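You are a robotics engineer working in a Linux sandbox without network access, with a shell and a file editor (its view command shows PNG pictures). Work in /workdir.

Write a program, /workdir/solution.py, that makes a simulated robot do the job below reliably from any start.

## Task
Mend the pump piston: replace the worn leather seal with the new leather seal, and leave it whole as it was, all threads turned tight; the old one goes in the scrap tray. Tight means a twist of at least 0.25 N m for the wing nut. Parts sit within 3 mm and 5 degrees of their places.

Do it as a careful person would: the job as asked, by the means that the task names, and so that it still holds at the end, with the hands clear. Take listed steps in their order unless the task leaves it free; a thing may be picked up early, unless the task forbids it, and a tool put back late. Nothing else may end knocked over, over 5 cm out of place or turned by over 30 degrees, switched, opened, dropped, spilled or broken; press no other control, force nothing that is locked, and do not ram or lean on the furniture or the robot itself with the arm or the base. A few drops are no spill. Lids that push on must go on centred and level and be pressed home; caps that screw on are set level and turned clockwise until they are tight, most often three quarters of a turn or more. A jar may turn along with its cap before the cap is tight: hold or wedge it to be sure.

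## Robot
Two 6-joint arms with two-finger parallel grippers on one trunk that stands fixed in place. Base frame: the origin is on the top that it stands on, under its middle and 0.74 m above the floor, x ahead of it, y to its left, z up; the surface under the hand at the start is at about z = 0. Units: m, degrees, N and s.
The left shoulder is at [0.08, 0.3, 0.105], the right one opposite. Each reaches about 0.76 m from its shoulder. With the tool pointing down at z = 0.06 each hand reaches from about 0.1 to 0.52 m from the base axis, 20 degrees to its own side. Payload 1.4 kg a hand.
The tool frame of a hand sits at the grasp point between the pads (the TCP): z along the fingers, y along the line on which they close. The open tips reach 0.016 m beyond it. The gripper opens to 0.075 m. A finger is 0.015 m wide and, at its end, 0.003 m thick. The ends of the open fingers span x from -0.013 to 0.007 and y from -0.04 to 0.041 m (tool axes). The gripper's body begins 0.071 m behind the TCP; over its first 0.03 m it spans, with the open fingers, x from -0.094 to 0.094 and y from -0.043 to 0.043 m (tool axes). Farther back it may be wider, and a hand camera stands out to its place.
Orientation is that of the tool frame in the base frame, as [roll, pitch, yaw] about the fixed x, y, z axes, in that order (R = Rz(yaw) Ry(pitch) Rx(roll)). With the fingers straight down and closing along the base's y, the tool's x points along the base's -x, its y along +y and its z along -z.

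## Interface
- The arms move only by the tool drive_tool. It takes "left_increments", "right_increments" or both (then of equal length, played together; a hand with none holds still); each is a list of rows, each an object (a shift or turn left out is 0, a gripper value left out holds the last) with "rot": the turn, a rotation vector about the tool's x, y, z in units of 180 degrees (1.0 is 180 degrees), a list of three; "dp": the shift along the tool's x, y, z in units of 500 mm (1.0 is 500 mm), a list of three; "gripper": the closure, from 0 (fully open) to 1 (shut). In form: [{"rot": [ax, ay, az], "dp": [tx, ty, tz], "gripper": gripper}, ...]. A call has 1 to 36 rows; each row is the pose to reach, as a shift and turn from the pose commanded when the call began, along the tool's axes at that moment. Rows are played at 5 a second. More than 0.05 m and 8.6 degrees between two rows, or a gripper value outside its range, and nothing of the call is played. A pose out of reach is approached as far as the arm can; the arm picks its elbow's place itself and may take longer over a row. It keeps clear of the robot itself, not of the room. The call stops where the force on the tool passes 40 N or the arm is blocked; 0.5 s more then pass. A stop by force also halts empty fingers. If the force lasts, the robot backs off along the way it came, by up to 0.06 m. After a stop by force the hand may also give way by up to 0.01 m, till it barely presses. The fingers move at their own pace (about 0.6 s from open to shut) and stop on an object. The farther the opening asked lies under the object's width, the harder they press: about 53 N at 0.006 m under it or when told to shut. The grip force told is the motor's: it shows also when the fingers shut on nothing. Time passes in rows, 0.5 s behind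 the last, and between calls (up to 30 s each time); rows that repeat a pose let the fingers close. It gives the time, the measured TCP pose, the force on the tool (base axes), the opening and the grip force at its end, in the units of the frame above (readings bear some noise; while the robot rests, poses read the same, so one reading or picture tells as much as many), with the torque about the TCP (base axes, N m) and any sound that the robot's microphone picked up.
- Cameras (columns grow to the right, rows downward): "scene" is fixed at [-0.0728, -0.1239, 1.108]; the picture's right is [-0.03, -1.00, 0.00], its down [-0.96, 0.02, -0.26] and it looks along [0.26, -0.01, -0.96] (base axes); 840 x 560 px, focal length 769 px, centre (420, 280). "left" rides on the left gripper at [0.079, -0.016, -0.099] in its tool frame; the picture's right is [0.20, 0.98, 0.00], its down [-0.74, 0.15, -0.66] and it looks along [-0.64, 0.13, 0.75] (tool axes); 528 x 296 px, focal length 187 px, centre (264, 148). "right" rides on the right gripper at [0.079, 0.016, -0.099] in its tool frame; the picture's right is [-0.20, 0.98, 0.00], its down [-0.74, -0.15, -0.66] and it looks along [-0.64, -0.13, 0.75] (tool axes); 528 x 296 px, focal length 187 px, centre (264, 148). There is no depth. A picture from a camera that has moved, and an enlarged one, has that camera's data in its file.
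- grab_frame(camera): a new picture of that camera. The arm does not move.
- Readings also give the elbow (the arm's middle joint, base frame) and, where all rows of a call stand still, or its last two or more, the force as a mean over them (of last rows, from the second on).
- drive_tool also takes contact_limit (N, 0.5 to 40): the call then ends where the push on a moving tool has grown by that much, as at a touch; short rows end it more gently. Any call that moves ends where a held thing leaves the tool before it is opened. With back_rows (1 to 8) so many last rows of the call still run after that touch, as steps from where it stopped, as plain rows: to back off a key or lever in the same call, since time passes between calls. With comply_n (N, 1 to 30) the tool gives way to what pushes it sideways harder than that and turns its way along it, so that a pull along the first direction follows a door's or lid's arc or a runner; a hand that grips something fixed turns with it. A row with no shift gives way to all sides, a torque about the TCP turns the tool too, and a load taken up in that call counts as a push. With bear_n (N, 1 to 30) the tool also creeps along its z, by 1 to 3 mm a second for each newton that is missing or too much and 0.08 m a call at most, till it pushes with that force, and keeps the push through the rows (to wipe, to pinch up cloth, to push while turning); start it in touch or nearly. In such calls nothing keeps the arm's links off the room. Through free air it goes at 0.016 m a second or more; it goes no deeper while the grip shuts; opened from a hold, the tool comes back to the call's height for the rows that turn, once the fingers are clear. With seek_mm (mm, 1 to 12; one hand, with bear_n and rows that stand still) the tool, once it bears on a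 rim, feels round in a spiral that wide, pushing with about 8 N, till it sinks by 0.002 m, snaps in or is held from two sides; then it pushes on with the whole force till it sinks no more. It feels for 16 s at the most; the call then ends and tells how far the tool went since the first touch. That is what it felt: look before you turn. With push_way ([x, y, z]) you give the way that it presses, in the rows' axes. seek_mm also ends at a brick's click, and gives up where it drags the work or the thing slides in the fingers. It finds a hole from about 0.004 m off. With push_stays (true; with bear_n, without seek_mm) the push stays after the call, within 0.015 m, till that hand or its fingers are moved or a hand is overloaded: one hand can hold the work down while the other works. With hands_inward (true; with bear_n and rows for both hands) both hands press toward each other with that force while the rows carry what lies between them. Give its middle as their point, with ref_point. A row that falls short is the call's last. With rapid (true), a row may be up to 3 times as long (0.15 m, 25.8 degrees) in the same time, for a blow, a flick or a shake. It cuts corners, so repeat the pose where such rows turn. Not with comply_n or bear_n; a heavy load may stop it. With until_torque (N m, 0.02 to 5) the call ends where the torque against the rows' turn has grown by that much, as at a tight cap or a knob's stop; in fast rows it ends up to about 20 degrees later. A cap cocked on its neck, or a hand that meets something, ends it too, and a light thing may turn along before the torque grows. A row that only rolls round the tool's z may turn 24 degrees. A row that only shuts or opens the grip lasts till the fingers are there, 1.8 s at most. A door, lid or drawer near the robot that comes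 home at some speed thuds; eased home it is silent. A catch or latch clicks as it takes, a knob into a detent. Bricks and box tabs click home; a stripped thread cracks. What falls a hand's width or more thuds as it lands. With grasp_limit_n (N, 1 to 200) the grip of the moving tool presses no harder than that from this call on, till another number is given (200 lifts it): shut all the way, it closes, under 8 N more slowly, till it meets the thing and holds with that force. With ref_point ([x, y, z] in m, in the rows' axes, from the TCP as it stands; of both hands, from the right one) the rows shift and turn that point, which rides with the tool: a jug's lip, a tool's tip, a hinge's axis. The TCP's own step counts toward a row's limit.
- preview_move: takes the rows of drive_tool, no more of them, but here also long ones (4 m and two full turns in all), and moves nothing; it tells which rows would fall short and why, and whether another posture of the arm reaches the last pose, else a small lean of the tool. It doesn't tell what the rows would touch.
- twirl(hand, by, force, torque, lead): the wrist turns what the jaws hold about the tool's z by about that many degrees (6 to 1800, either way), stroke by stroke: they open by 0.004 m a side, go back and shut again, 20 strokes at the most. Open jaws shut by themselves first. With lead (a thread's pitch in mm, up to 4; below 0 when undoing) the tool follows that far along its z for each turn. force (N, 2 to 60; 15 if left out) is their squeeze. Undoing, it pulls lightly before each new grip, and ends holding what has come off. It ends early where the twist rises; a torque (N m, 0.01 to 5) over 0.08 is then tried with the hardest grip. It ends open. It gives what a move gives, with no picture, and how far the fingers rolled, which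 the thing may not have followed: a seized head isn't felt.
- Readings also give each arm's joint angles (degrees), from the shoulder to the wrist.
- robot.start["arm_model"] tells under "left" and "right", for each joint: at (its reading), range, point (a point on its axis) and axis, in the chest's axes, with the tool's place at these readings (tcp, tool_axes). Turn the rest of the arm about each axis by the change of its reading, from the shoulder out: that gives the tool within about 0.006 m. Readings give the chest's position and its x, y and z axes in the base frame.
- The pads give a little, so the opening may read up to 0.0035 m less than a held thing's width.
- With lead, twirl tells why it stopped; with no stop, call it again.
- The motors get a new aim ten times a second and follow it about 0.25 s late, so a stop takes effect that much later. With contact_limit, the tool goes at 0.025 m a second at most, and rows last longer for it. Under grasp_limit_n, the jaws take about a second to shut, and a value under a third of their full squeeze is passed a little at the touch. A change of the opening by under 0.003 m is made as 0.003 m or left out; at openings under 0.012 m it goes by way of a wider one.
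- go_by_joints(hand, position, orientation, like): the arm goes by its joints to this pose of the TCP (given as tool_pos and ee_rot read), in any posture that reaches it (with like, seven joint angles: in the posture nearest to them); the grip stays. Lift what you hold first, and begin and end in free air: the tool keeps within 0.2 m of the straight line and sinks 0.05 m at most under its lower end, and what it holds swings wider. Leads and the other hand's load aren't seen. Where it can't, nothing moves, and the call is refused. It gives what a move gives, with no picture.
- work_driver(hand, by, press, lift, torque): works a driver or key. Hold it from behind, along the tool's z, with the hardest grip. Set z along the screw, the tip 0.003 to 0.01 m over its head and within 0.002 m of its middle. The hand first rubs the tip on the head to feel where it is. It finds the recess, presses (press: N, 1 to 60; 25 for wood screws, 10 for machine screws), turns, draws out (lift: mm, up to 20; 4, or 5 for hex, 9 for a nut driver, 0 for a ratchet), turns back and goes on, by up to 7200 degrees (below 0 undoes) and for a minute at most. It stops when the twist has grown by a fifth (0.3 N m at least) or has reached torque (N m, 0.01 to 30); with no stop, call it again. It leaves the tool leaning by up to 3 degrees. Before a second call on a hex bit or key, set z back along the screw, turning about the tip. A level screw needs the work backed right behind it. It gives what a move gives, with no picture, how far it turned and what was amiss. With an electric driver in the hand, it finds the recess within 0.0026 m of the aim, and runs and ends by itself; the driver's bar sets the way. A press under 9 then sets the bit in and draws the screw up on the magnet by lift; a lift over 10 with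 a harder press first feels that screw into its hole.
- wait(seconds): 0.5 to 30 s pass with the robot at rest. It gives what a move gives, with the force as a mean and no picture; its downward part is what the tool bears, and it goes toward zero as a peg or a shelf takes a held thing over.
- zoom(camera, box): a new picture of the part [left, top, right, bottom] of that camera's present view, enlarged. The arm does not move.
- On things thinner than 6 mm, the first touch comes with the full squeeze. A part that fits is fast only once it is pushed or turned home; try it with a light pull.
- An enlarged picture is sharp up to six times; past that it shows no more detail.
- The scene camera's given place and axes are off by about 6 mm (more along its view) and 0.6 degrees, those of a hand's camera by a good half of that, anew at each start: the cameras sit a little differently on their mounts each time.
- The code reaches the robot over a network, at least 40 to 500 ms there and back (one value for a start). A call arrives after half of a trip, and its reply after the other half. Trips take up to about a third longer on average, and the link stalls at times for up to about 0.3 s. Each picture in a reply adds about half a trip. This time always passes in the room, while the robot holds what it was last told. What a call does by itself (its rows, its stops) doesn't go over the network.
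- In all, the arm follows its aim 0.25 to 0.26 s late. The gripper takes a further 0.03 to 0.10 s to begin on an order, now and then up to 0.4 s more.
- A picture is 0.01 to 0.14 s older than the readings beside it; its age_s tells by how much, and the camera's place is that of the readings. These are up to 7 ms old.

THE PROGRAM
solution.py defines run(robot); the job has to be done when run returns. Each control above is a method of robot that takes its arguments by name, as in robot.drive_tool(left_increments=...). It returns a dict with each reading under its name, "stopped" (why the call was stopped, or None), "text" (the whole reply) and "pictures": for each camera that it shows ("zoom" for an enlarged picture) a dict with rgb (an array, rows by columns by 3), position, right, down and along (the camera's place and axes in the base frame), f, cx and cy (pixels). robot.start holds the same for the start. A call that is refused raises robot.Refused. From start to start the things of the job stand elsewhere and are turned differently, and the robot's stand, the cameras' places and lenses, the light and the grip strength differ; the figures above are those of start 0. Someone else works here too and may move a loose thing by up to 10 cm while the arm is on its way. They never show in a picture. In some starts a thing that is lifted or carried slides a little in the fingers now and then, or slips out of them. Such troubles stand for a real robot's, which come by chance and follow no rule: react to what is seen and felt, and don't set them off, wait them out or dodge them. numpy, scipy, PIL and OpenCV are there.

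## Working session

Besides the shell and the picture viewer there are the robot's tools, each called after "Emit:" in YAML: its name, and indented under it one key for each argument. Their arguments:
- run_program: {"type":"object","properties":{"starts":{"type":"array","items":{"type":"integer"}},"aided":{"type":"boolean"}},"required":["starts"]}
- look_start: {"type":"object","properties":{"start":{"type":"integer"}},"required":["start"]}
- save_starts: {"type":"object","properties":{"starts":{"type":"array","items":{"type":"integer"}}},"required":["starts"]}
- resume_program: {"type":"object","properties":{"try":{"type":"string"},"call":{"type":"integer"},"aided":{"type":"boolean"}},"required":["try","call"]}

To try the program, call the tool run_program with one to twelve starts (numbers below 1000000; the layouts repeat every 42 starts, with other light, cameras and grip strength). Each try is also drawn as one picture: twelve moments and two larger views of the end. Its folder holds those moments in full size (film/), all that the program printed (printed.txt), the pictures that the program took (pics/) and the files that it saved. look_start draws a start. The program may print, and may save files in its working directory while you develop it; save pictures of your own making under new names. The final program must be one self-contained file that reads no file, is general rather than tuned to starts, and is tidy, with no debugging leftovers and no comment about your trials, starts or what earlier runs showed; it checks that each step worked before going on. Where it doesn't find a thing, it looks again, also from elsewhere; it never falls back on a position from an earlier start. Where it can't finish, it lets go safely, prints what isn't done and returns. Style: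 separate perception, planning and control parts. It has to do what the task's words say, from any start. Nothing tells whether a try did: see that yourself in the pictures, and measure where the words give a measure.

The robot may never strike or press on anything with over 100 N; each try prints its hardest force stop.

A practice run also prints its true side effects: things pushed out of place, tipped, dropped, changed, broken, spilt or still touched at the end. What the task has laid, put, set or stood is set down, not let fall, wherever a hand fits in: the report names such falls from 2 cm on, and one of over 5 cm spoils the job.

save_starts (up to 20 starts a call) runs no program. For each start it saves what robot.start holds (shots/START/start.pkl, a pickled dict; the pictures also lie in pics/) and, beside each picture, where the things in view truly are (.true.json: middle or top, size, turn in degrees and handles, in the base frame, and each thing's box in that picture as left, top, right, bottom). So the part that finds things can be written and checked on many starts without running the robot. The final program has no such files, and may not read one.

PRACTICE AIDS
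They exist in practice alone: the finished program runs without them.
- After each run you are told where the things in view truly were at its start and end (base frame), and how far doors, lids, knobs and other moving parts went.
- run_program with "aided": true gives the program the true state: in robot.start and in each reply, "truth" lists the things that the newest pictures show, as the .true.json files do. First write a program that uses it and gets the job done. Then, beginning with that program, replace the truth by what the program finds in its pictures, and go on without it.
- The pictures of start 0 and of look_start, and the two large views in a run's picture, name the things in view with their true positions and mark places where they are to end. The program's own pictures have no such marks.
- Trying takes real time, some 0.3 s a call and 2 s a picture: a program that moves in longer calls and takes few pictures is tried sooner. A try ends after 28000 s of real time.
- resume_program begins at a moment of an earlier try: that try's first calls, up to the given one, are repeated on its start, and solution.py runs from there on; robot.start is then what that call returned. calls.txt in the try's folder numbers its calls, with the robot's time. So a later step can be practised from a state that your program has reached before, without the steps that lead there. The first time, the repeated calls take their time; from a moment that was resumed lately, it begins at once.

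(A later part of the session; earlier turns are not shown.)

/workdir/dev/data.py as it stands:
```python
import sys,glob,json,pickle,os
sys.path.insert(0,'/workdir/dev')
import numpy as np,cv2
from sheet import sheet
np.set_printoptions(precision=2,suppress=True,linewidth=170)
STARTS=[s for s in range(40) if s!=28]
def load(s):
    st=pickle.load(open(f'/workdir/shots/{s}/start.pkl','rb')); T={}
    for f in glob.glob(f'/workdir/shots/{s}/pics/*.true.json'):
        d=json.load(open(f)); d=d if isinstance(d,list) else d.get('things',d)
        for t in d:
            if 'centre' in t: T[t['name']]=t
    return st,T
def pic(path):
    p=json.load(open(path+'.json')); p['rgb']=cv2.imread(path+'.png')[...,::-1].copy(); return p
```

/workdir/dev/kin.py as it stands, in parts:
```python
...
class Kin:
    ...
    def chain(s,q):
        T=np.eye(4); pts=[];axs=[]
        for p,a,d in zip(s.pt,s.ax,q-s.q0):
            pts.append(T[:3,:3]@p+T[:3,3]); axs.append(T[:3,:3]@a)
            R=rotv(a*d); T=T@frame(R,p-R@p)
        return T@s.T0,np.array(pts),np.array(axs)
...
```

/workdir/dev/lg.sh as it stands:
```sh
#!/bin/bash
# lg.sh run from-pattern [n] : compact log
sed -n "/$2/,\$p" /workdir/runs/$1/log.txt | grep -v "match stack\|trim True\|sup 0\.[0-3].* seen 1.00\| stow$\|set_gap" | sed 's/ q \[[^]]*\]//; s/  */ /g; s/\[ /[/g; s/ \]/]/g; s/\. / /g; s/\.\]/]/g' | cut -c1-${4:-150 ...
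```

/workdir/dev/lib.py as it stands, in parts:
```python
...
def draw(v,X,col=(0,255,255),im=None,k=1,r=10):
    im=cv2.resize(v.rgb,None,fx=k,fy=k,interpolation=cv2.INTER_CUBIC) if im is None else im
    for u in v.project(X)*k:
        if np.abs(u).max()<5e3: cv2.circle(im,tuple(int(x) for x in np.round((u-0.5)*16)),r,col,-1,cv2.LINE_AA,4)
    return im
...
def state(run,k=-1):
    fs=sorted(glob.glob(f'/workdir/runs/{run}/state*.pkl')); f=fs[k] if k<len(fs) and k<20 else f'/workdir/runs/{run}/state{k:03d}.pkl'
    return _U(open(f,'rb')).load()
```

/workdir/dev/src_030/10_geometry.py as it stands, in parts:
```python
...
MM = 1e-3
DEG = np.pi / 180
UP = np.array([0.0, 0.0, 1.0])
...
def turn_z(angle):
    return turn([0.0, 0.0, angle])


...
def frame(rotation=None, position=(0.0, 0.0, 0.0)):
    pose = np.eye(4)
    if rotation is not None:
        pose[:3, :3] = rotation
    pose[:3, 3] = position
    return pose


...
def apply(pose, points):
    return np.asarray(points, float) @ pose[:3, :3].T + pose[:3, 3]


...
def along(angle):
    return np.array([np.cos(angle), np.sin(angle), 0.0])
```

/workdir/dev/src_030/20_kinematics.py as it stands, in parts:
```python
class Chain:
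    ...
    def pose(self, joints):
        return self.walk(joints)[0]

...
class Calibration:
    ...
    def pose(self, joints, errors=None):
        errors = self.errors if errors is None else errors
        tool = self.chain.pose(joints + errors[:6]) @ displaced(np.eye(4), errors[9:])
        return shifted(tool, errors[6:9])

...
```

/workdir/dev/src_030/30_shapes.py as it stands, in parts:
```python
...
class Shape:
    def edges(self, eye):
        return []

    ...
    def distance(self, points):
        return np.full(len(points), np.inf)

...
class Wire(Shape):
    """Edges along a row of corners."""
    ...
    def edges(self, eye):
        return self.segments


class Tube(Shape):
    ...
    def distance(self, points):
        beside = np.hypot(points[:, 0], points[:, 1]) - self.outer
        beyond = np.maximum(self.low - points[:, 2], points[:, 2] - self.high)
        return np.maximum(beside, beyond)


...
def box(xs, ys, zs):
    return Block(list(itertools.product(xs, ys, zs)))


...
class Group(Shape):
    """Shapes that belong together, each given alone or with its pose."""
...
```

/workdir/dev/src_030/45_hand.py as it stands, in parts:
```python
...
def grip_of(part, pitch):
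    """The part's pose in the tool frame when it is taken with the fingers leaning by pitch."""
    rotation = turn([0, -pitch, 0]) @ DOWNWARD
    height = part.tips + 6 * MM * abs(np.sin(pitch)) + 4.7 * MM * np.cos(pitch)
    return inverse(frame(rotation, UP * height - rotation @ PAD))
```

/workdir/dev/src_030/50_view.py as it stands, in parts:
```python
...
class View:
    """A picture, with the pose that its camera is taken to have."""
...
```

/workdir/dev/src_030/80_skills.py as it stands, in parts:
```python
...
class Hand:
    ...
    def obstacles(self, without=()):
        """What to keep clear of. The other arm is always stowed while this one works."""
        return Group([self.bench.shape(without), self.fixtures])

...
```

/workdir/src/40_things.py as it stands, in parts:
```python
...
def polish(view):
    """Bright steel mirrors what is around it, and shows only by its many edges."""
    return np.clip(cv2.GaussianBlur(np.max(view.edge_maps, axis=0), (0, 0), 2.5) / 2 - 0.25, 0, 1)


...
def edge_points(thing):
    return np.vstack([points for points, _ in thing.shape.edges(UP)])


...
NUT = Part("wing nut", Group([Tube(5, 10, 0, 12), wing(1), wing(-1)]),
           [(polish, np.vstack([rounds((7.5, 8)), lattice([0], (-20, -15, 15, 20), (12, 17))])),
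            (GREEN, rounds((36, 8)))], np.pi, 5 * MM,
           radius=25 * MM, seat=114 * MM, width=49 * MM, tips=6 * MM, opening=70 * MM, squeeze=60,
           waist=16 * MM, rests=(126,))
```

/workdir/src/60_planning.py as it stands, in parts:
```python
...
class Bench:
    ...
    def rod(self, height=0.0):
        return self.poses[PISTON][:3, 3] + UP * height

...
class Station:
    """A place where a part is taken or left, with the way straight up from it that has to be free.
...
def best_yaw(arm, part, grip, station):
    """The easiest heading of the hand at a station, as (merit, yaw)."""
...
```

View /workdir/runs/030_start47/fit214.jpg

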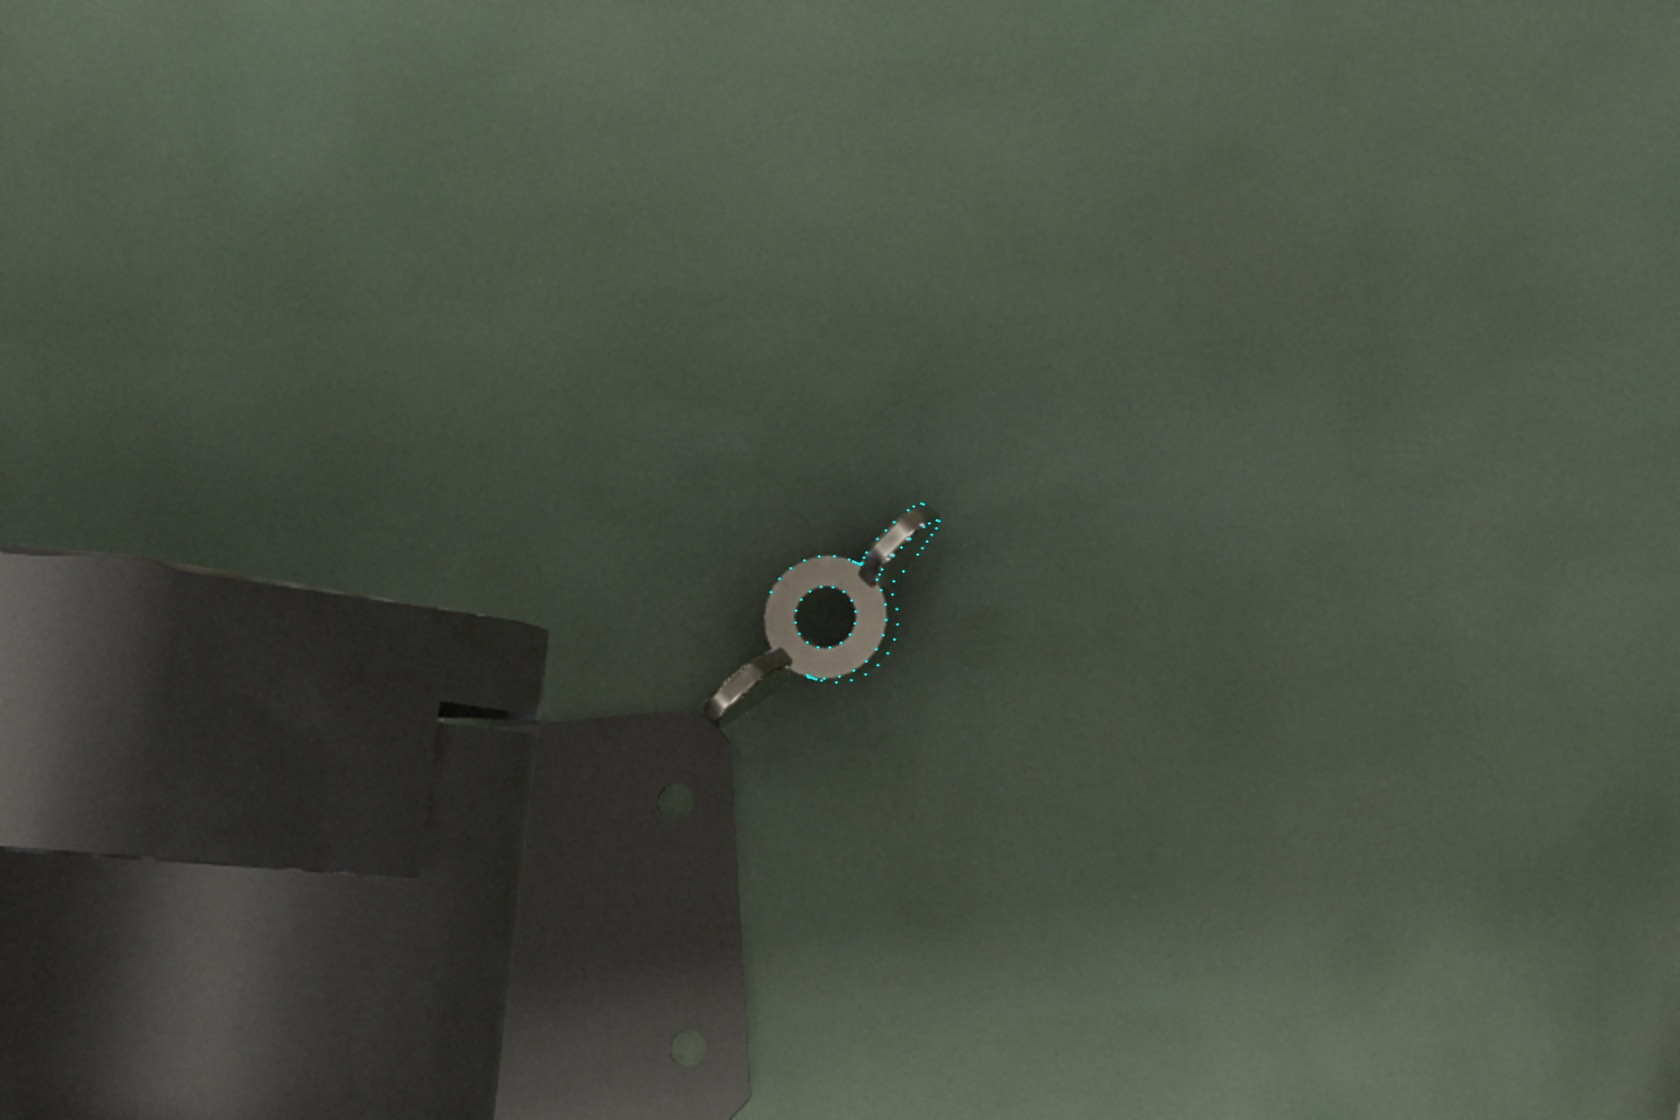

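```bash
cd /workdir && ls runs/030_start47 | tr '\n' ' ' | cut -c1-2500; ls runs/030_start47/pics | tr '\n' ' ' | cut -c1-1500; grep -n "scene" runs/030_start47/calls.txt | head -30
```

```text
calls.txt film film.png fit002.jpg fit004.jpg fit006.jpg fit013.jpg fit015.jpg fit018.jpg fit020.jpg fit022.jpg fit024.jpg fit026.jpg fit028.jpg fit030.jpg fit033.jpg fit035.jpg fit042.jpg fit048.jpg fit053.jpg fit058.jpg fit063.jpg fit068.jpg fit074.jpg fit079.jpg fit084.jpg fit089.jpg fit094.jpg fit099.jpg fit105.jpg fit111.jpg fit113.jpg fit115.jpg fit116.jpg fit117.jpg fit118.jpg fit119.jpg fit121.jpg fit122.jpg fit123.jpg fit124.jpg fit125.jpg fit128.jpg fit129.jpg fit130.jpg fit131.jpg fit132.jpg fit136.jpg fit137.jpg fit138.jpg fit139.jpg fit140.jpg fit143.jpg fit144.jpg fit145.jpg fit146.jpg fit147.jpg fit150.jpg fit151.jpg fit152.jpg fit153.jpg fit154.jpg fit156.jpg fit157.jpg fit158.jpg fit159.jpg fit160.jpg fit165.jpg fit166.jpg fit167.jpg fit168.jpg fit169.jpg fit172.jpg fit173.jpg fit174.jpg fit175.jpg fit176.jpg fit179.jpg fit180.jpg fit181.jpg fit182.jpg fit183.jpg fit185.jpg fit186.jpg fit187.jpg fit188.jpg fit189.jpg fit193.jpg fit195.jpg fit197.jpg fit198.jpg fit199.jpg fit200.jpg fit201.jpg fit203.jpg fit204.jpg fit205.jpg fit206.jpg fit207.jpg fit210.jpg fit211.jpg fit212.jpg fit213.jpg fit214.jpg fit217.jpg fit223.jpg fit225.jpg fit229.jpg fit231.jpg fit237.jpg fit239.jpg fit243.jpg fit247.jpg fit249.jpg fit251.jpg fit253.jpg fit255.jpg fit257.jpg fit259.jpg fit265.jpg fit268.jpg fit270.jpg fit274.jpg fit278.jpg fit285.jpg fit287.jpg fit292.jpg fit294.jpg fit298.jpg fit300.jpg fit302.jpg fit305.jpg fit311.jpg fit313.jpg fit323.jpg fit332.jpg fit341.jpg fit350.jpg fit359.jpg fit369.jpg fit373.jpg fit375.jpg fit382.jpg fit384.jpg fit393.jpg fit395.jpg fit399.jpg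 fits.pkl log.txt pics printed.txt raw002.png raw004.png raw006.png raw013.png raw015.png raw018.png raw020.png raw022.png raw024.png raw026.png raw028.png raw030.png raw033.png raw035.png raw042.png raw048.png raw053.png raw058.png raw063.png raw068.png raw074.png raw079.png raw084.png raw089.png raw094.png raw099.png raw105.png raw111.png raw113.png raw115.png raw116.png raw117.png raw118.png raw119.png raw121.png raw122.png raw123.png raw124.png raw125.png raw128.png raw129.png raw130.png raw131.png raw132.png raw136.png raw137.png raw138.png raw139.png raw140.png raw143.png raw144.png raw145.png raw146.png raw147.png raw150.png raw151.png raw152.png raw153.png raw154.png raw156.png raw157.png raw158.png raw159.png raw160.png raw165.png raw166.png raw167.png raw168.png raw169.png raw172.png raw173.png raw174.png raw175.png raw176.png raw179.png raw180.png raw181.png raw182.png 
000_left.json 000_left.png 000_right.json 000_right.png 000_scene.json 000_scene.png 001_scene.json 001_scene.png 002_zoom.json 002_zoom.png 003_scene.json 003_scene.png 004_zoom.json 004_zoom.png 005_scene.json 005_scene.png 006_zoom.json 006_zoom.png 013_scene.json 013_scene.png 014_scene.json 014_scene.png 015_zoom.json 015_zoom.png 016_scene.json 016_scene.png 017_zoom.json 017_zoom.png 021_left.json 021_left.png 023_left.json 023_left.png 026_left.json 026_left.png 029_left.json 029_left.png 031_zoom.json 031_zoom.png 034_zoom.json 034_zoom.png 036_zoom.json 036_zoom.png 040_zoom.json 040_zoom.png 043_zoom.json 043_zoom.png 052_zoom.json 052_zoom.png 059_zoom.json 059_zoom.png 066_zoom.json 066_zoom.png 072_zoom.json 072_zoom.png 079_zoom.json 079_zoom.png 085_zoom.json 085_zoom.png 093_zoom.json 093_zoom.png 099_zoom.json 099_zoom.png 105_zoom.json 105_zoom.png 111_zoom.json 111_zoom.png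 117_zoom.json 117_zoom.png 123_zoom.json 123_zoom.png 129_zoom.json 129_zoom.png 137_zoom.json 137_zoom.png 139_zoom.json 139_zoom.png 140_left.json 140_left.png 141_zoom.json 141_zoom.png 142_zoom.json 142_zoom.png 143_zoom.json 143_zoom.png 144_zoom.json 144_zoom.png 145_zoom.json 145_zoom.png 147_scene.json 147_scene.png 148_zoom.json 148_zoom.png 149_zoom.json 149_zoom.png 150_zoom.json 150_zoom.png 151_zoom.json 151_zoom.png 152_zoom.json 152_zoom.png 155_scene.json 155_scene.png 156_zoom.json 156_zoom.png 157_zoom.json 157_zoom.png 158_zoom.json 158_zoom.png 159_zoom.json 159_zoom
```

```bash
cd /workdir && cat > dev/t.py <<'E'
from lib import *
import json
job=state('030_start47',190); b=job.bench
def load(p):
    j=json.load(open(p+'.json')); j=j.get('camera',j); j['rgb']=cv2.imread(p+'.png')[...,::-1].copy(); return j
print(open('/workdir/runs/030_start47/pics/155_scene.json').read()[:600])
ref=b.views[1]
v=copy.copy(ref); rgb=cv2.imread('/workdir/runs/030_start47/pics/155_scene.png')[...,::-1].copy()
v=View(dict(rgb=rgb,f=ref.focal,cx=ref.centre[0],cy=ref.centre[1],right=ref.pose[:3,0],down=ref.pose[:3,1],along=ref.pose[:3,2],position=ref.eye))
d=np.linalg.norm(v.smooth-ref.smooth,axis=2)
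im=np.vstack([np.hstack([ref.rgb,v.rgb]),np.hstack([np.dstack([np.clip(d*8,0,255)]*3),np.dstack([polish(v)*255]*3)])]).astype(np.uint8)
cv2.imwrite('/workdir/view/a.png',im[...,::-1])
E
cd dev && python t.py
```

```text
{"position": [0.023, 0.0205, 1.0362], "right": [-0.0931, -0.9957, 0.0], "down": [-0.9709, 0.0908, -0.2214], "along": [0.2204, -0.0206, -0.9752], "f": 769.3, "cx": 420.0, "cy": 280.0, "age_s": 0.05}
```

View /workdir/view/a.png

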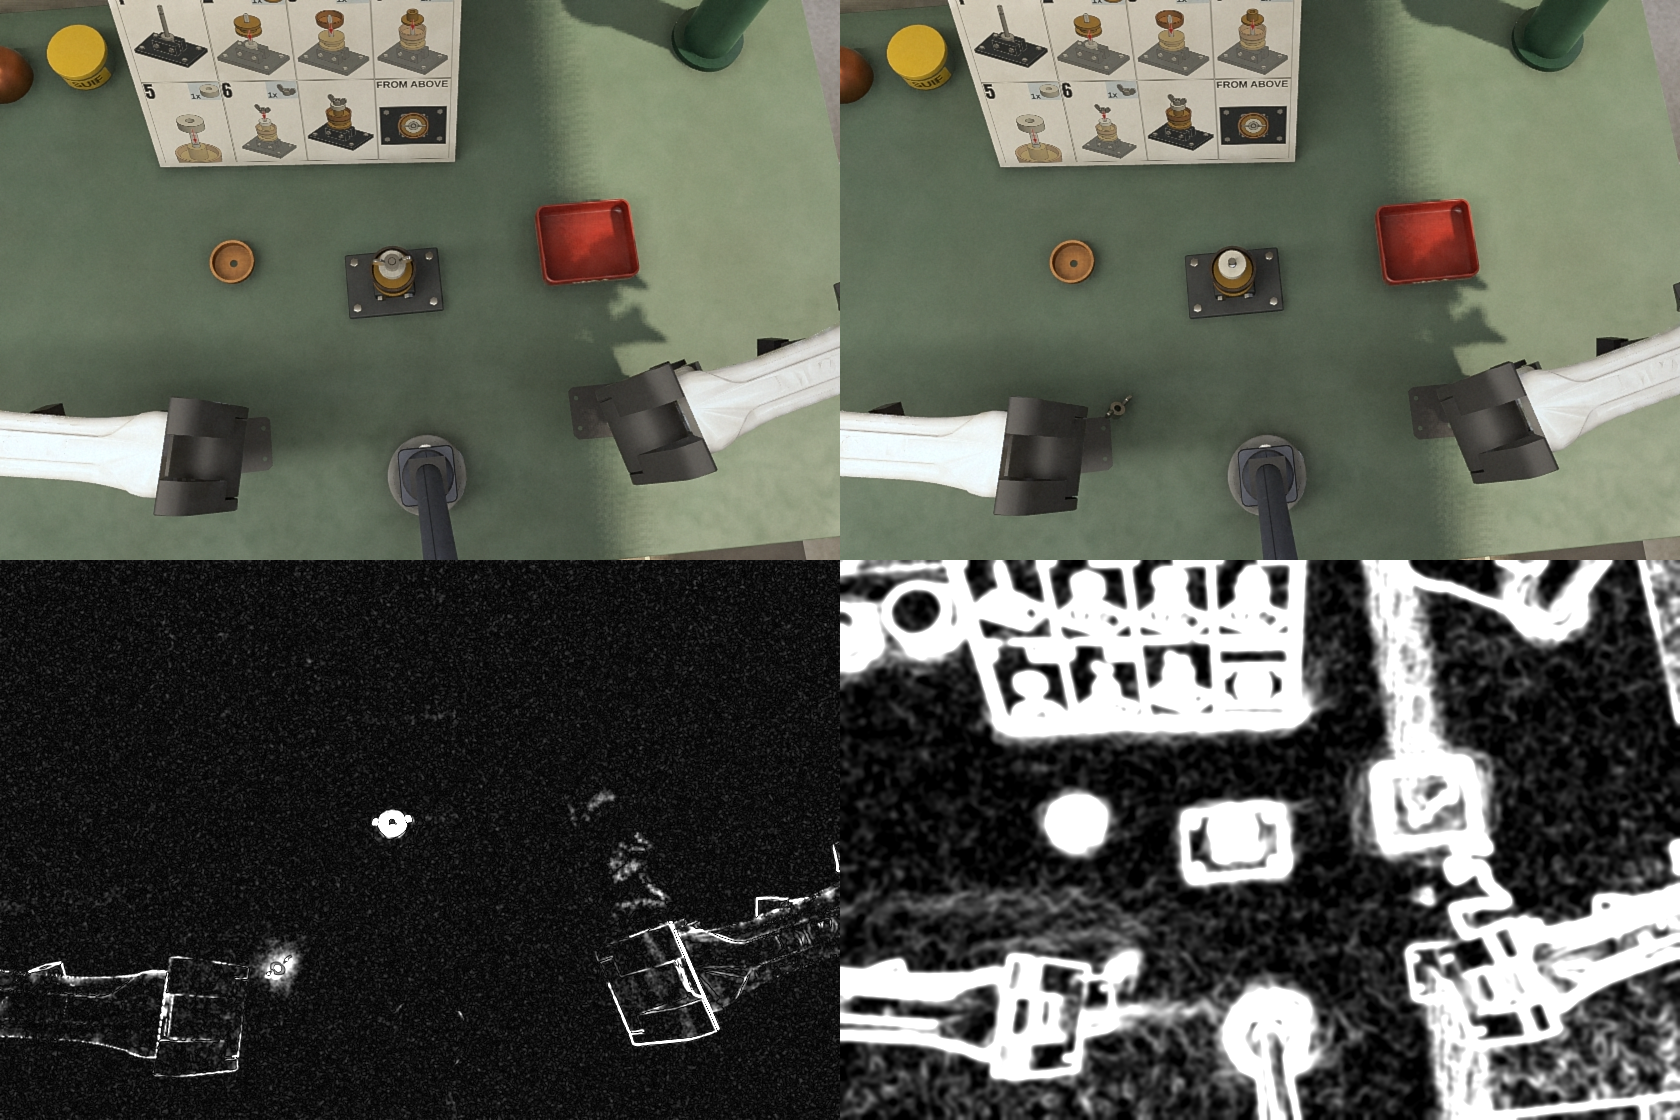

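```bash
cd /workdir && cat > dev/t.py <<'E'
from lib import *
import sys
import dataclasses
rng=np.random.default_rng(0)
plate=lambda arms: Group([(box((-36,36),(-100,100),(0,20)),frame(None,a.chain.base*[1,1,0])) for a in arms])
HUB=dataclasses.replace(NUT,width=20*MM,opening=36*MM,tips=3*MM)
tot=Counter()
for run,k in (('030_start47',1),('030_start35',1),('030_start38',1),('030_start42',1),('030_start49',1),('030_start50',1)):
    job=state(run,k); b=job.bench
    del b.poses[NUT]
    arms=[h.arm for h in job.hands]
    for h in job.hands: h.fixtures=Group([h.fixtures,plate(arms)])
    bad=[]
    for i in range(150):
        p=b.rod()*[1,1,0]+along(rng.uniform(0,6.28))*rng.uniform(0.05,0.22); yaw=rng.uniform(0,np.pi)
        pts=apply(frame(turn_z(yaw),p),edge_points(NUT))
        if job.hands[0].obstacles().distance(pts).min()<0 or p[0]<0.0: continue
        def ok(part,yaws,pitches):
            return max(best_yaw(h.arm,part,grip_of(part,pt*DEG),Station(p,30*MM,h.obstacles(),list(yaws)))[0] for h in job.hands for pt in pitches)>0
        w=[yaw,yaw+np.pi]; x=[yaw+np.pi/2,yaw-np.pi/2]
        P=[0,8,15,22,29,35]; N=[-12,-24,-35]
        r='now' if ok(NUT,w,P) else 'neg' if ok(NUT,w,N) else 'hub' if ok(HUB,x,P) else 'hubneg' if ok(HUB,x,N) else 'none'
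        tot[r]+=1
        if r!='now': bad.append((r,(p[:2]*1e3).round(),round(job.hands[0].obstacles().distance(p[None]+UP*.008)[0]*1e3)))
    print(run,(b.rod()*1e3).round(),[x for x in bad if x[0]=='none'])
print(tot)
E
cd dev && time python t.py
```

```text
030_start47 [257.  35.   0.] [('none', array([56., 53.]), 27), ('none', array([422., 131.]), 19), ('none', array([320.,   6.]), 18), ('none', array([426.,  65.]), 12), ('none', array([433., 113.]), 8), ('none', array([324., -23.]), 22), ('none', array([184.,  -4.]), 28), ('none', array([312.,  62.]), 11), ('none', array([409., -33.]), 22), ('none', array([335.,   6.]), 34), ('none', array([ 85., 170.]), 30), ('none', array([ 211., -177.]), 25)]
030_start35 [ 316. -188.    0.] [('none', array([ 252., -239.]), 20), ('none', array([357., -96.]), 17), ('none', array([ 347., -377.]), 24), ('none', array([ 365., -119.]), 4), ('none', array([ 379., -236.]), 17), ('none', array([ 250., -156.]), 21), ('none', array([ 353., -104.]), 18), ('none', array([ 378., -200.]), 16), ('none', array([ 369., -205.]), 7), ('none', array([ 477., -160.]), 17), ('none', array([ 152., -273.]), 36), ('none', array([ 367., -115.]), 7), ('none', array([ 482., -235.]), 19), ('none', array([ 491., -255.]), 12), ('none', array([ 329., -270.]), 18), ('none', array([ 245., -235.]), 27), ('none', array([ 385., -182.]), 24), ('none', array([ 457., -107.]), 31), ('none', array([ 241., -220.]), 31), ('none', array([ 124., -222.]), 28)]
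030_start38 [310.  65.   0.] [('none', array([394.,  10.]), 40), ('none', array([370.,  98.]), 14), ('none', array([244.,  84.]), 21), ('none', array([250.,  38.]), 15), ('none', array([381.,  80.]), 26), ('none', array([388.,  73.]), 33), ('none', array([373.,  55.]), 18)]
030_start42 [ 228. -186.    0.] [('none', array([ 292., -187.]), 18), ('none', array([ 280., -121.]), 7), ('none', array([ 155., -227.]), 29), ('none', array([ 184., -259.]), 8), ('none', array([ 186., -104.]), 17), ('none', array([ 286., -192.]), 13), ('none', array([ 159., -181.]), 24), ('none', array([ 159., -160.]), 24), ('none', array([ 291., -127.]), 18), ('none', array([ 293., -127.]), 20), ('none', array([ 272., -107.]), 14), ('none', array([ 136., -254.]), 29), ('none', array([ 155., -200.]), 28), ('none', array([ 279., -225.]), 6), ('none', array([ 135., -245.]), 33), ('none', array([ 187., -274.]), 23)]
030_start49 [303. -23.   0.] [('none', array([384., -47.]), 37), ('none', array([373., -35.]), 25), ('none', array([366.,  -4.]), 19), ('none', array([516.,  -1.]), 10), ('none', array([358., -15.]), 11), ('none', array([241., -43.]), 17)]
030_start50 [ 311. -175.    0.] [('none', array([ 148., -254.]), 40), ('none', array([ 256., -131.]), 10), ('none', array([ 151., -314.]), 32), ('none', array([ 364., -154.]), 8), ('none', array([ 146., -282.]), 28), ('none', array([ 122., -215.]), 26), ('none', array([ 242., -248.]), 24), ('none', array([ 367., -122.]), 11)]
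Counter({'now': 539, 'hub': 81, 'none': 69, 'neg': 19, 'hubneg': 14})
real	0m48.809s
user	0m48.749s
sys	0m0.104s
```

```bash
cd /workdir && for f in $(grep -l "left the tool" runs/*/log.txt); do r=$(basename $(dirname $f)); echo "== $r"; grep -n "left the tool" $f | cut -c1-60 | head -2; n=$(grep -n "left the tool" $f | head -1 | cut -d: -f1); sed -n "$((n-7)),$((n+2))p" $f | grep -v "match\|!!" | sed 's/ q \[[^]]*\]//; s/  */ /g' | cut -c1-130 | tail -6; sed -n "$n,\$p" $f | grep "match \(follower\|nut\|spacer\|seal\).* sup 0\.[6-9]" | head -1 | sed 's/  */ /g' | cut -c1-100;  grep -m1 "match stack" $f | sed 's/  */ /g' | cut -c1-90; done 2>&1 | head -150
```

```text
== 013_start10
113:174.2 #97        !! drive_tool stopped in row 2 (left ha
115:174.2 #97    SETBACK in unscrew the left arm stopped: st
167.4 #93 set_gap F[0. 0. 0.] Tz 0.02 gap 75.0/0 calls 1
170.8 #95 glide l n9 err [ 0.5 -0.5 0.5] at [312. 75. 144.] F[-1. 1. -1.] Tz 0.10 gap 75.0/0 calls 2
170.8 #95 trim True err [ 0.4 -0.4 0.6] calls 0
172.8 #96 set_gap F[ 0. -2. 1.] Tz 0.06 gap 47.0/35 calls 1
174.2 #97 glide l n9 err [1.8 1.7 0.1] at [313. 76. 144.] F[ 0. -1. 1.] Tz -0.12 gap 17.8/26 calls 1
174.2 #97 SETBACK in unscrew the left arm stopped: stopped in row 2 (left hand): the held thing left the tool; the commanded pose 
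 14.1 #6 match stack pic 6 sup 0.69 seen 1.00 at [312.2 75.7 -0. ] d [ 0.4 -0.5 -0. 0. -0.
== 015_start8
721:681.4 #406       !! drive_tool  stopped in row 4 (right 
722:681.4 #406     SETBACK in wrench the right arm stopped: 
674.0 #402 trim True err [-0.6 -1.1 2.3]
676.4 #403 shut F[-0. 2. 1.] Tz -0.03 gap 48.5/37
678.5 #404 glide r n9 err [-1.4 -0.3 1.4] at [ 311. -176. 140.] F[-1. 3. 0.] Tz -0.52 gap 47.7/30
678.5 #404 wrench
681.4 #406 SETBACK in wrench the right arm stopped: stopped in row 4 (right hand): the held thing left the tool; the commanded pos
681.4 #406 end; real 1107 cpu 54
 14.9 #6 match stack pic 6 sup 0.74 seen 1.00 at [ 312.9 -176.5 -0.1] d [-1.1 -1.8 -0.1 -0
== 017_start8
95:743.1 #398 !! drive_tool  stopped in row 3 (right hand): 
738.6 #395 look foot [ 313. -177. -0.2] height 114.37 yaw -0.4 hand -12.7
740.9 #396 in cmd -20.8 hand -16.6 F[-1. 0. 2.] Tz 0.49 gap 47.4/54 T [-0.04, -0.02, 0.49]
740.9 #397 look foot [ 313.2 -176.9 -0.3] height 114.62 yaw -1.3 hand -16.6
743.1 #398 in cmd -23.3 hand -22.4 F[1. 1. 0.] Tz 0.11 gap 31.4/58 T [-0.21, -0.02, 0.11]
744.1 #399 relaxed cmd -23.3 hand -22.5 F[ 0. -0. 0.] Tz -0.04 gap 31.4/58 T [0.18, -0.03, -0.04]
745.3 #401 match nut pic 401 sup 0.76 seen 0.89 at [ 312.5 -175.5 114.2] d [ 0. 0.5 -0.4 0.3 -0.3 -3
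674.3 #341 match stack pic 341 sup 0.64 seen 0.93 at [ 313.3 -176.7 -0.5] d [ 0.4 -0.2 -0.
== 018_start7
352:349.6 #217         !! drive_tool  stopped in row 5 (left
346.9 #215 glide l n4 err [-2.5 2.1 -2.1] at [ 428. -128. 67.] F[-2. 1. -1.] Tz 0.00 gap 23.8/32
346.9 #216 see_held True grip [12.4 0.2 25.5] tilt 0.8 at [ 427.7 -132.8 39.1]
346.9 #216 put_on_rod
346.9 #216 start_on_rod -0.926 0.005
349.6 #217 glide l n18 err [ 75.8 -67.9 22.3] at [384. -97. 195.] F[-0. 1. -1.] Tz -0.01 gap 0.0/36
349.6 #217 SETBACK in start_on_rod the follower left the fingers
355.8 #222 match follower pic 222 sup 0.87 seen 0.85 at [ 408.3 -116.8 0.7] d [ 20.8 -12.4 0.7 -0.1 
 14.1 #7 match stack pic 7 sup 0.82 seen 0.97 at [310.6 -33. -3.5] d [ 0.6 -3. -3.5 -0.3 -
== 019_start14
334:311.4 #185         !! drive_tool  stopped in row 5 (righ
306.1 #182 trim True err [-0.4 0.5 0.9]
307.5 #183 glide r n2 err [0.4 0.2 0.3] at [ 315. -321. 28.] F[ 0. -1. 1.] Tz 0.05 gap 38.9/0
309.2 #184 shut F[-1. -1. 2.] Tz 0.02 gap 23.7/38
309.2 #184 lift 0.030
311.4 #185 glide r n4 err [ 0.1 -0.1 -0.4] at [ 315. -321. 68.] F[-0. -0. -0.] Tz 0.02 gap 0.0/0
311.4 #185 SETBACK in lift the follower left the fingers
316.8 #190 match follower pic 190 sup 0.85 seen 1.00 at [ 314.8 -322.6 -0.4] d [-0.5 -1.7 -0.4 -0.4 
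 0.0 #2 match stack pic 2 sup 0.81 seen 1.00 at [ 296.4 -180.7 -3.7] d [-3.6 -0.7 -3.7 0.1
== 019_start18
224:244.9 #135         !! drive_tool  stopped in row 9 (left
241.0 #133 glide l n6 err [-1.4 2. -3. ] at [253. 27. 172.] F[-2. 3. -4.] Tz 0.00 gap 23.7/34
241.0 #133 park left
241.0 #134 see_held True grip [ 4.8 0.4 29.8] tilt 0.7 at [254.8 25. 142. ]
241.0 #134 set_down St[137. -76. 0.]
244.9 #135 glide l n6 err [-5.8 0.7 -2.9] at [130. -73. 67.] F[-0. 0. -0.] Tz 0.01 gap 0.0/44
244.9 #135 SETBACK in set_down the follower left the fingers
262.0 #147 match follower pic 147 sup 0.84 seen 1.00 at [130. -70.6 -0.4] d [ 0. -0.6 -0.4 -0. 0. -0
 0.0 #2 match stack pic 2 sup 0.79 seen 1.00 at [256.8 23.7 -0.9] d [-3.2 3.7 -0.9 0. 0.1 
== 020_start27
224:255.3 #137         !! drive_tool  heard: thud | stopped 
253.1 #135 glide l n6 err [-0.8 1.4 -2.3] at [295. 65. 173.] F[-2. 1. -3.] Tz 0.00 gap 23.2/34
253.1 #135 park left
253.1 #136 see_held True grip [ 6. 0. 30.] tilt 0.5 at [295.6 64.5 142.6]
253.1 #136 set_down St[177. -36. 0.]
255.3 #137 glide l n6 err [89.5 66.5 94. ] at [266. 32. 165.] F[0. 0. 2.] Tz -0.01 gap 0.0/44
255.3 #137 SETBACK in set_down the follower left the fingers
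262.1 #144 match follower pic 144 sup 0.91 seen 0.41 at [225. 134.2 0.7] d [-8.3 5. 0.7 -0.2 0.3 -0.
 0.0 #2 match stack pic 2 sup 0.77 seen 1.00 at [297.3 64.1 0.4] d [-2.7 -5.9 0.4 -0.4 0.4
== 030_start38
361:399.6 #210           !! drive_tool  stopped in row 6 (le
394.2 #207 trim True err [0.5 0.1 0.8]
395.9 #208 glide l n2 err [0.4 0.1 1.4] at [412. 247. 28.] F[ 2. -1. 2.] Tz 0.00 gap 38.8/0
397.7 #209 shut F[ 1. -0. 1.] Tz -0.03 gap 23.1/37
397.7 #209 lift 0.028
399.6 #210 glide l n4 err [-0.6 0.5 -0.5] at [411. 247. 67.] F[ 1. -1. -3.] Tz 0.00 gap 0.0/0
399.6 #210 SETBACK in lift the follower left the fingers
405.7 #215 match follower pic 215 sup 0.90 seen 1.00 at [411. 248.5 -2.6] d [ 0.4 1.3 -2.6 0.6 0.4 -
 0.0 #2 match stack pic 2 sup 0.83 seen 1.00 at [310.2 65. 2.9] d [ 0.2 -5. 2.9 -0.1 0.4 -
== 030_start47
161:214.8 #106         !! drive_tool  heard: thud | stopped 
211.5 #104 -> True
211.5 #104 park left
211.5 #105 see_held True grip [ 3.7 0.2 23.6] tilt 0.1 at [255.8 35.5 134.9]
211.5 #105 set_down St[137. 35. 0.]
214.8 #106 glide l n16 err [ 94.1 -1.8 110. ] at [231. 34. 174.] F[ 1. 0. -0.] Tz -0.03 gap 0.0/38
214.8 #106 SETBACK in set_down the wing nut left the fingers
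275.3 #144 match nut@126 pic 144 sup 0.61 seen 0.19 at [460.5 497.5 0.3] d [ 15.5 -12.5 0.3 0. -0.2 
 0.0 #2 match stack pic 2 sup 0.78 seen 1.00 at [256.8 34.8 -7. ] d [-3.2 4.8 -7. 0.7 0.1 
== 030_start50
345:379.5 #200         !! drive_tool  stopped in row 4 (righ
376.3 #198 -> right
376.3 #199 see_held True grip [ 3. -0.1 27.1] tilt 0.5 at [189.5 -75. 38. ]
376.3 #199 put_on_rod
376.3 #199 start_on_rod 0.462 0.005
379.5 #200 glide r n8 err [-45.4 56.8 -37.4] at [ 266. -118. 135.] F[-1. -0. 0.] Tz 0.03 gap 0.0/45
379.5 #200 SETBACK in start_on_rod the follower left the fingers
385.8 #207 match follower pic 207 sup 0.75 seen 1.00 at [232.5 -91.9 1.1] d [-4.1 -4.9 1.1 0.3 0.1 0
 0.0 #2 match stack pic 2 sup 0.84 seen 1.00 at [ 311. -174.8 -10. ] d [ 1. -4.8 -10. 0.4 
```

```bash
cd /workdir && cat > dev/t.py <<'E'
from lib import *
job=state('030_start47',190); b=job.bench
v=b.views[1]
im=None
for h in job.hands:
    base=h.arm.chain.base*[1,1,0]; print(base)
    for z,col in ((0,(255,255,0)),(20,(0,255,255))):
        w=Wire([(-36,-100,z),(36,-100,z),(36,100,z),(-36,100,z),(-36,-100,z)])
        im=draw(v,np.vstack([p for p,_ in w.edges(UP)])+base,col,im,3)
cv2.imwrite('/workdir/view/a.png',im[1000:1650,400:2300,::-1])
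E
cd dev && python t.py; cd ..; dev/lg.sh 030_start47 'fit follower' 30 150
```

```text
[0.06 0.3  0.  ]
[ 0.06 -0.3   0.  ]
578.7 #298 fit follower
578.7 #298 pick_up follower .
578.7 #298 take follower [3.4 0 28.3]
583.8 #299 glide l n8 err [0.5 1.4 -2.1] at [116 67 82] F[1 -2 1] Tz -0.04 gap 39.3/0
583.8 #299 see_on_table follower
583.8 #300 match follower pic 300 sup 0.05 seen 0.94 at [109.6 27.9 1.8] d [-7.9 -29.6 0.5 -0.1 0.1 0]
583.8 #300 match follower@180 pic 300 sup 0.09 seen 0.95 at [109.4 31.6 0] d [-8 -25.9 -1.3 0 -0.1 0]
583.8 #302 match follower pic 302 sup 0.87 seen 0.93 at [81.9 11.2 1.4] d [-0.5 8.7 1.4 -0.3 -0.1 0]
583.8 #302 -> follower
583.8 #302 SETBACK in take the left hand has no room for the follower
583.8 #302 retreat
587.4 #303 fit follower
587.4 #303 pick_up follower .
587.4 #303 take follower [12.1 0 26.8]
592.0 #304 glide l n11 err [1.7 -1.4 0.9] at [114 31 76] F[-1 -0 0] Tz 0.11 gap 39.3/0
592.0 #304 see_on_table follower
592.0 #305 match follower pic 305 sup 0.81 seen 1.00 at [83.8 11.5 0.9] d [1.9 0.4 -0.5 -0.5 0.1 -0]
592.0 #305 -> follower
592.0 #305 close_on follower [83.8 11.5 0.9] -2.542 [12.1 0 26.8]
595.1 #306 glide l n5 err [-0.1 0.7 -0.4] at [88 15 35] F[0 2 -0] Tz -0.02 gap 39.3/0
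598.2 #308 glide l n2 err [0.3 0.2 -0.5] at [90 15 29] F[-0 -0 -1] Tz -0.02 gap 39.3/0
600.1 #309 shut F[-1 -0 1] Tz 0.04 gap 23.9/37
600.1 #309 lift 0.031
602.2 #310 glide l n4 err [-0.2 1.7 -2.7] at [89 17 67] F[0 -1 -2] Tz -0.01 gap 23.9/36
602.2 #310 -> left
602.2 #311 match follower pic 311 sup 0.83 seen 0.93 at [83 12.6 38.5] d [-0.6 -0.9 0.3 -0.4 0.4 -0]
602.2 #311 see_held True grip [10 0.4 27.3] tilt 0.5 at [83 12.6 38.5]
602.2 #311 put_on_rod
602.2 #311 start_on_rod -0.933 0.005
608.6 #312 glide l n12 err [-0.6 1 -5.8] at [252 42 167] F[1 -1 -1] Tz -0.03 gap 23.9/36
```

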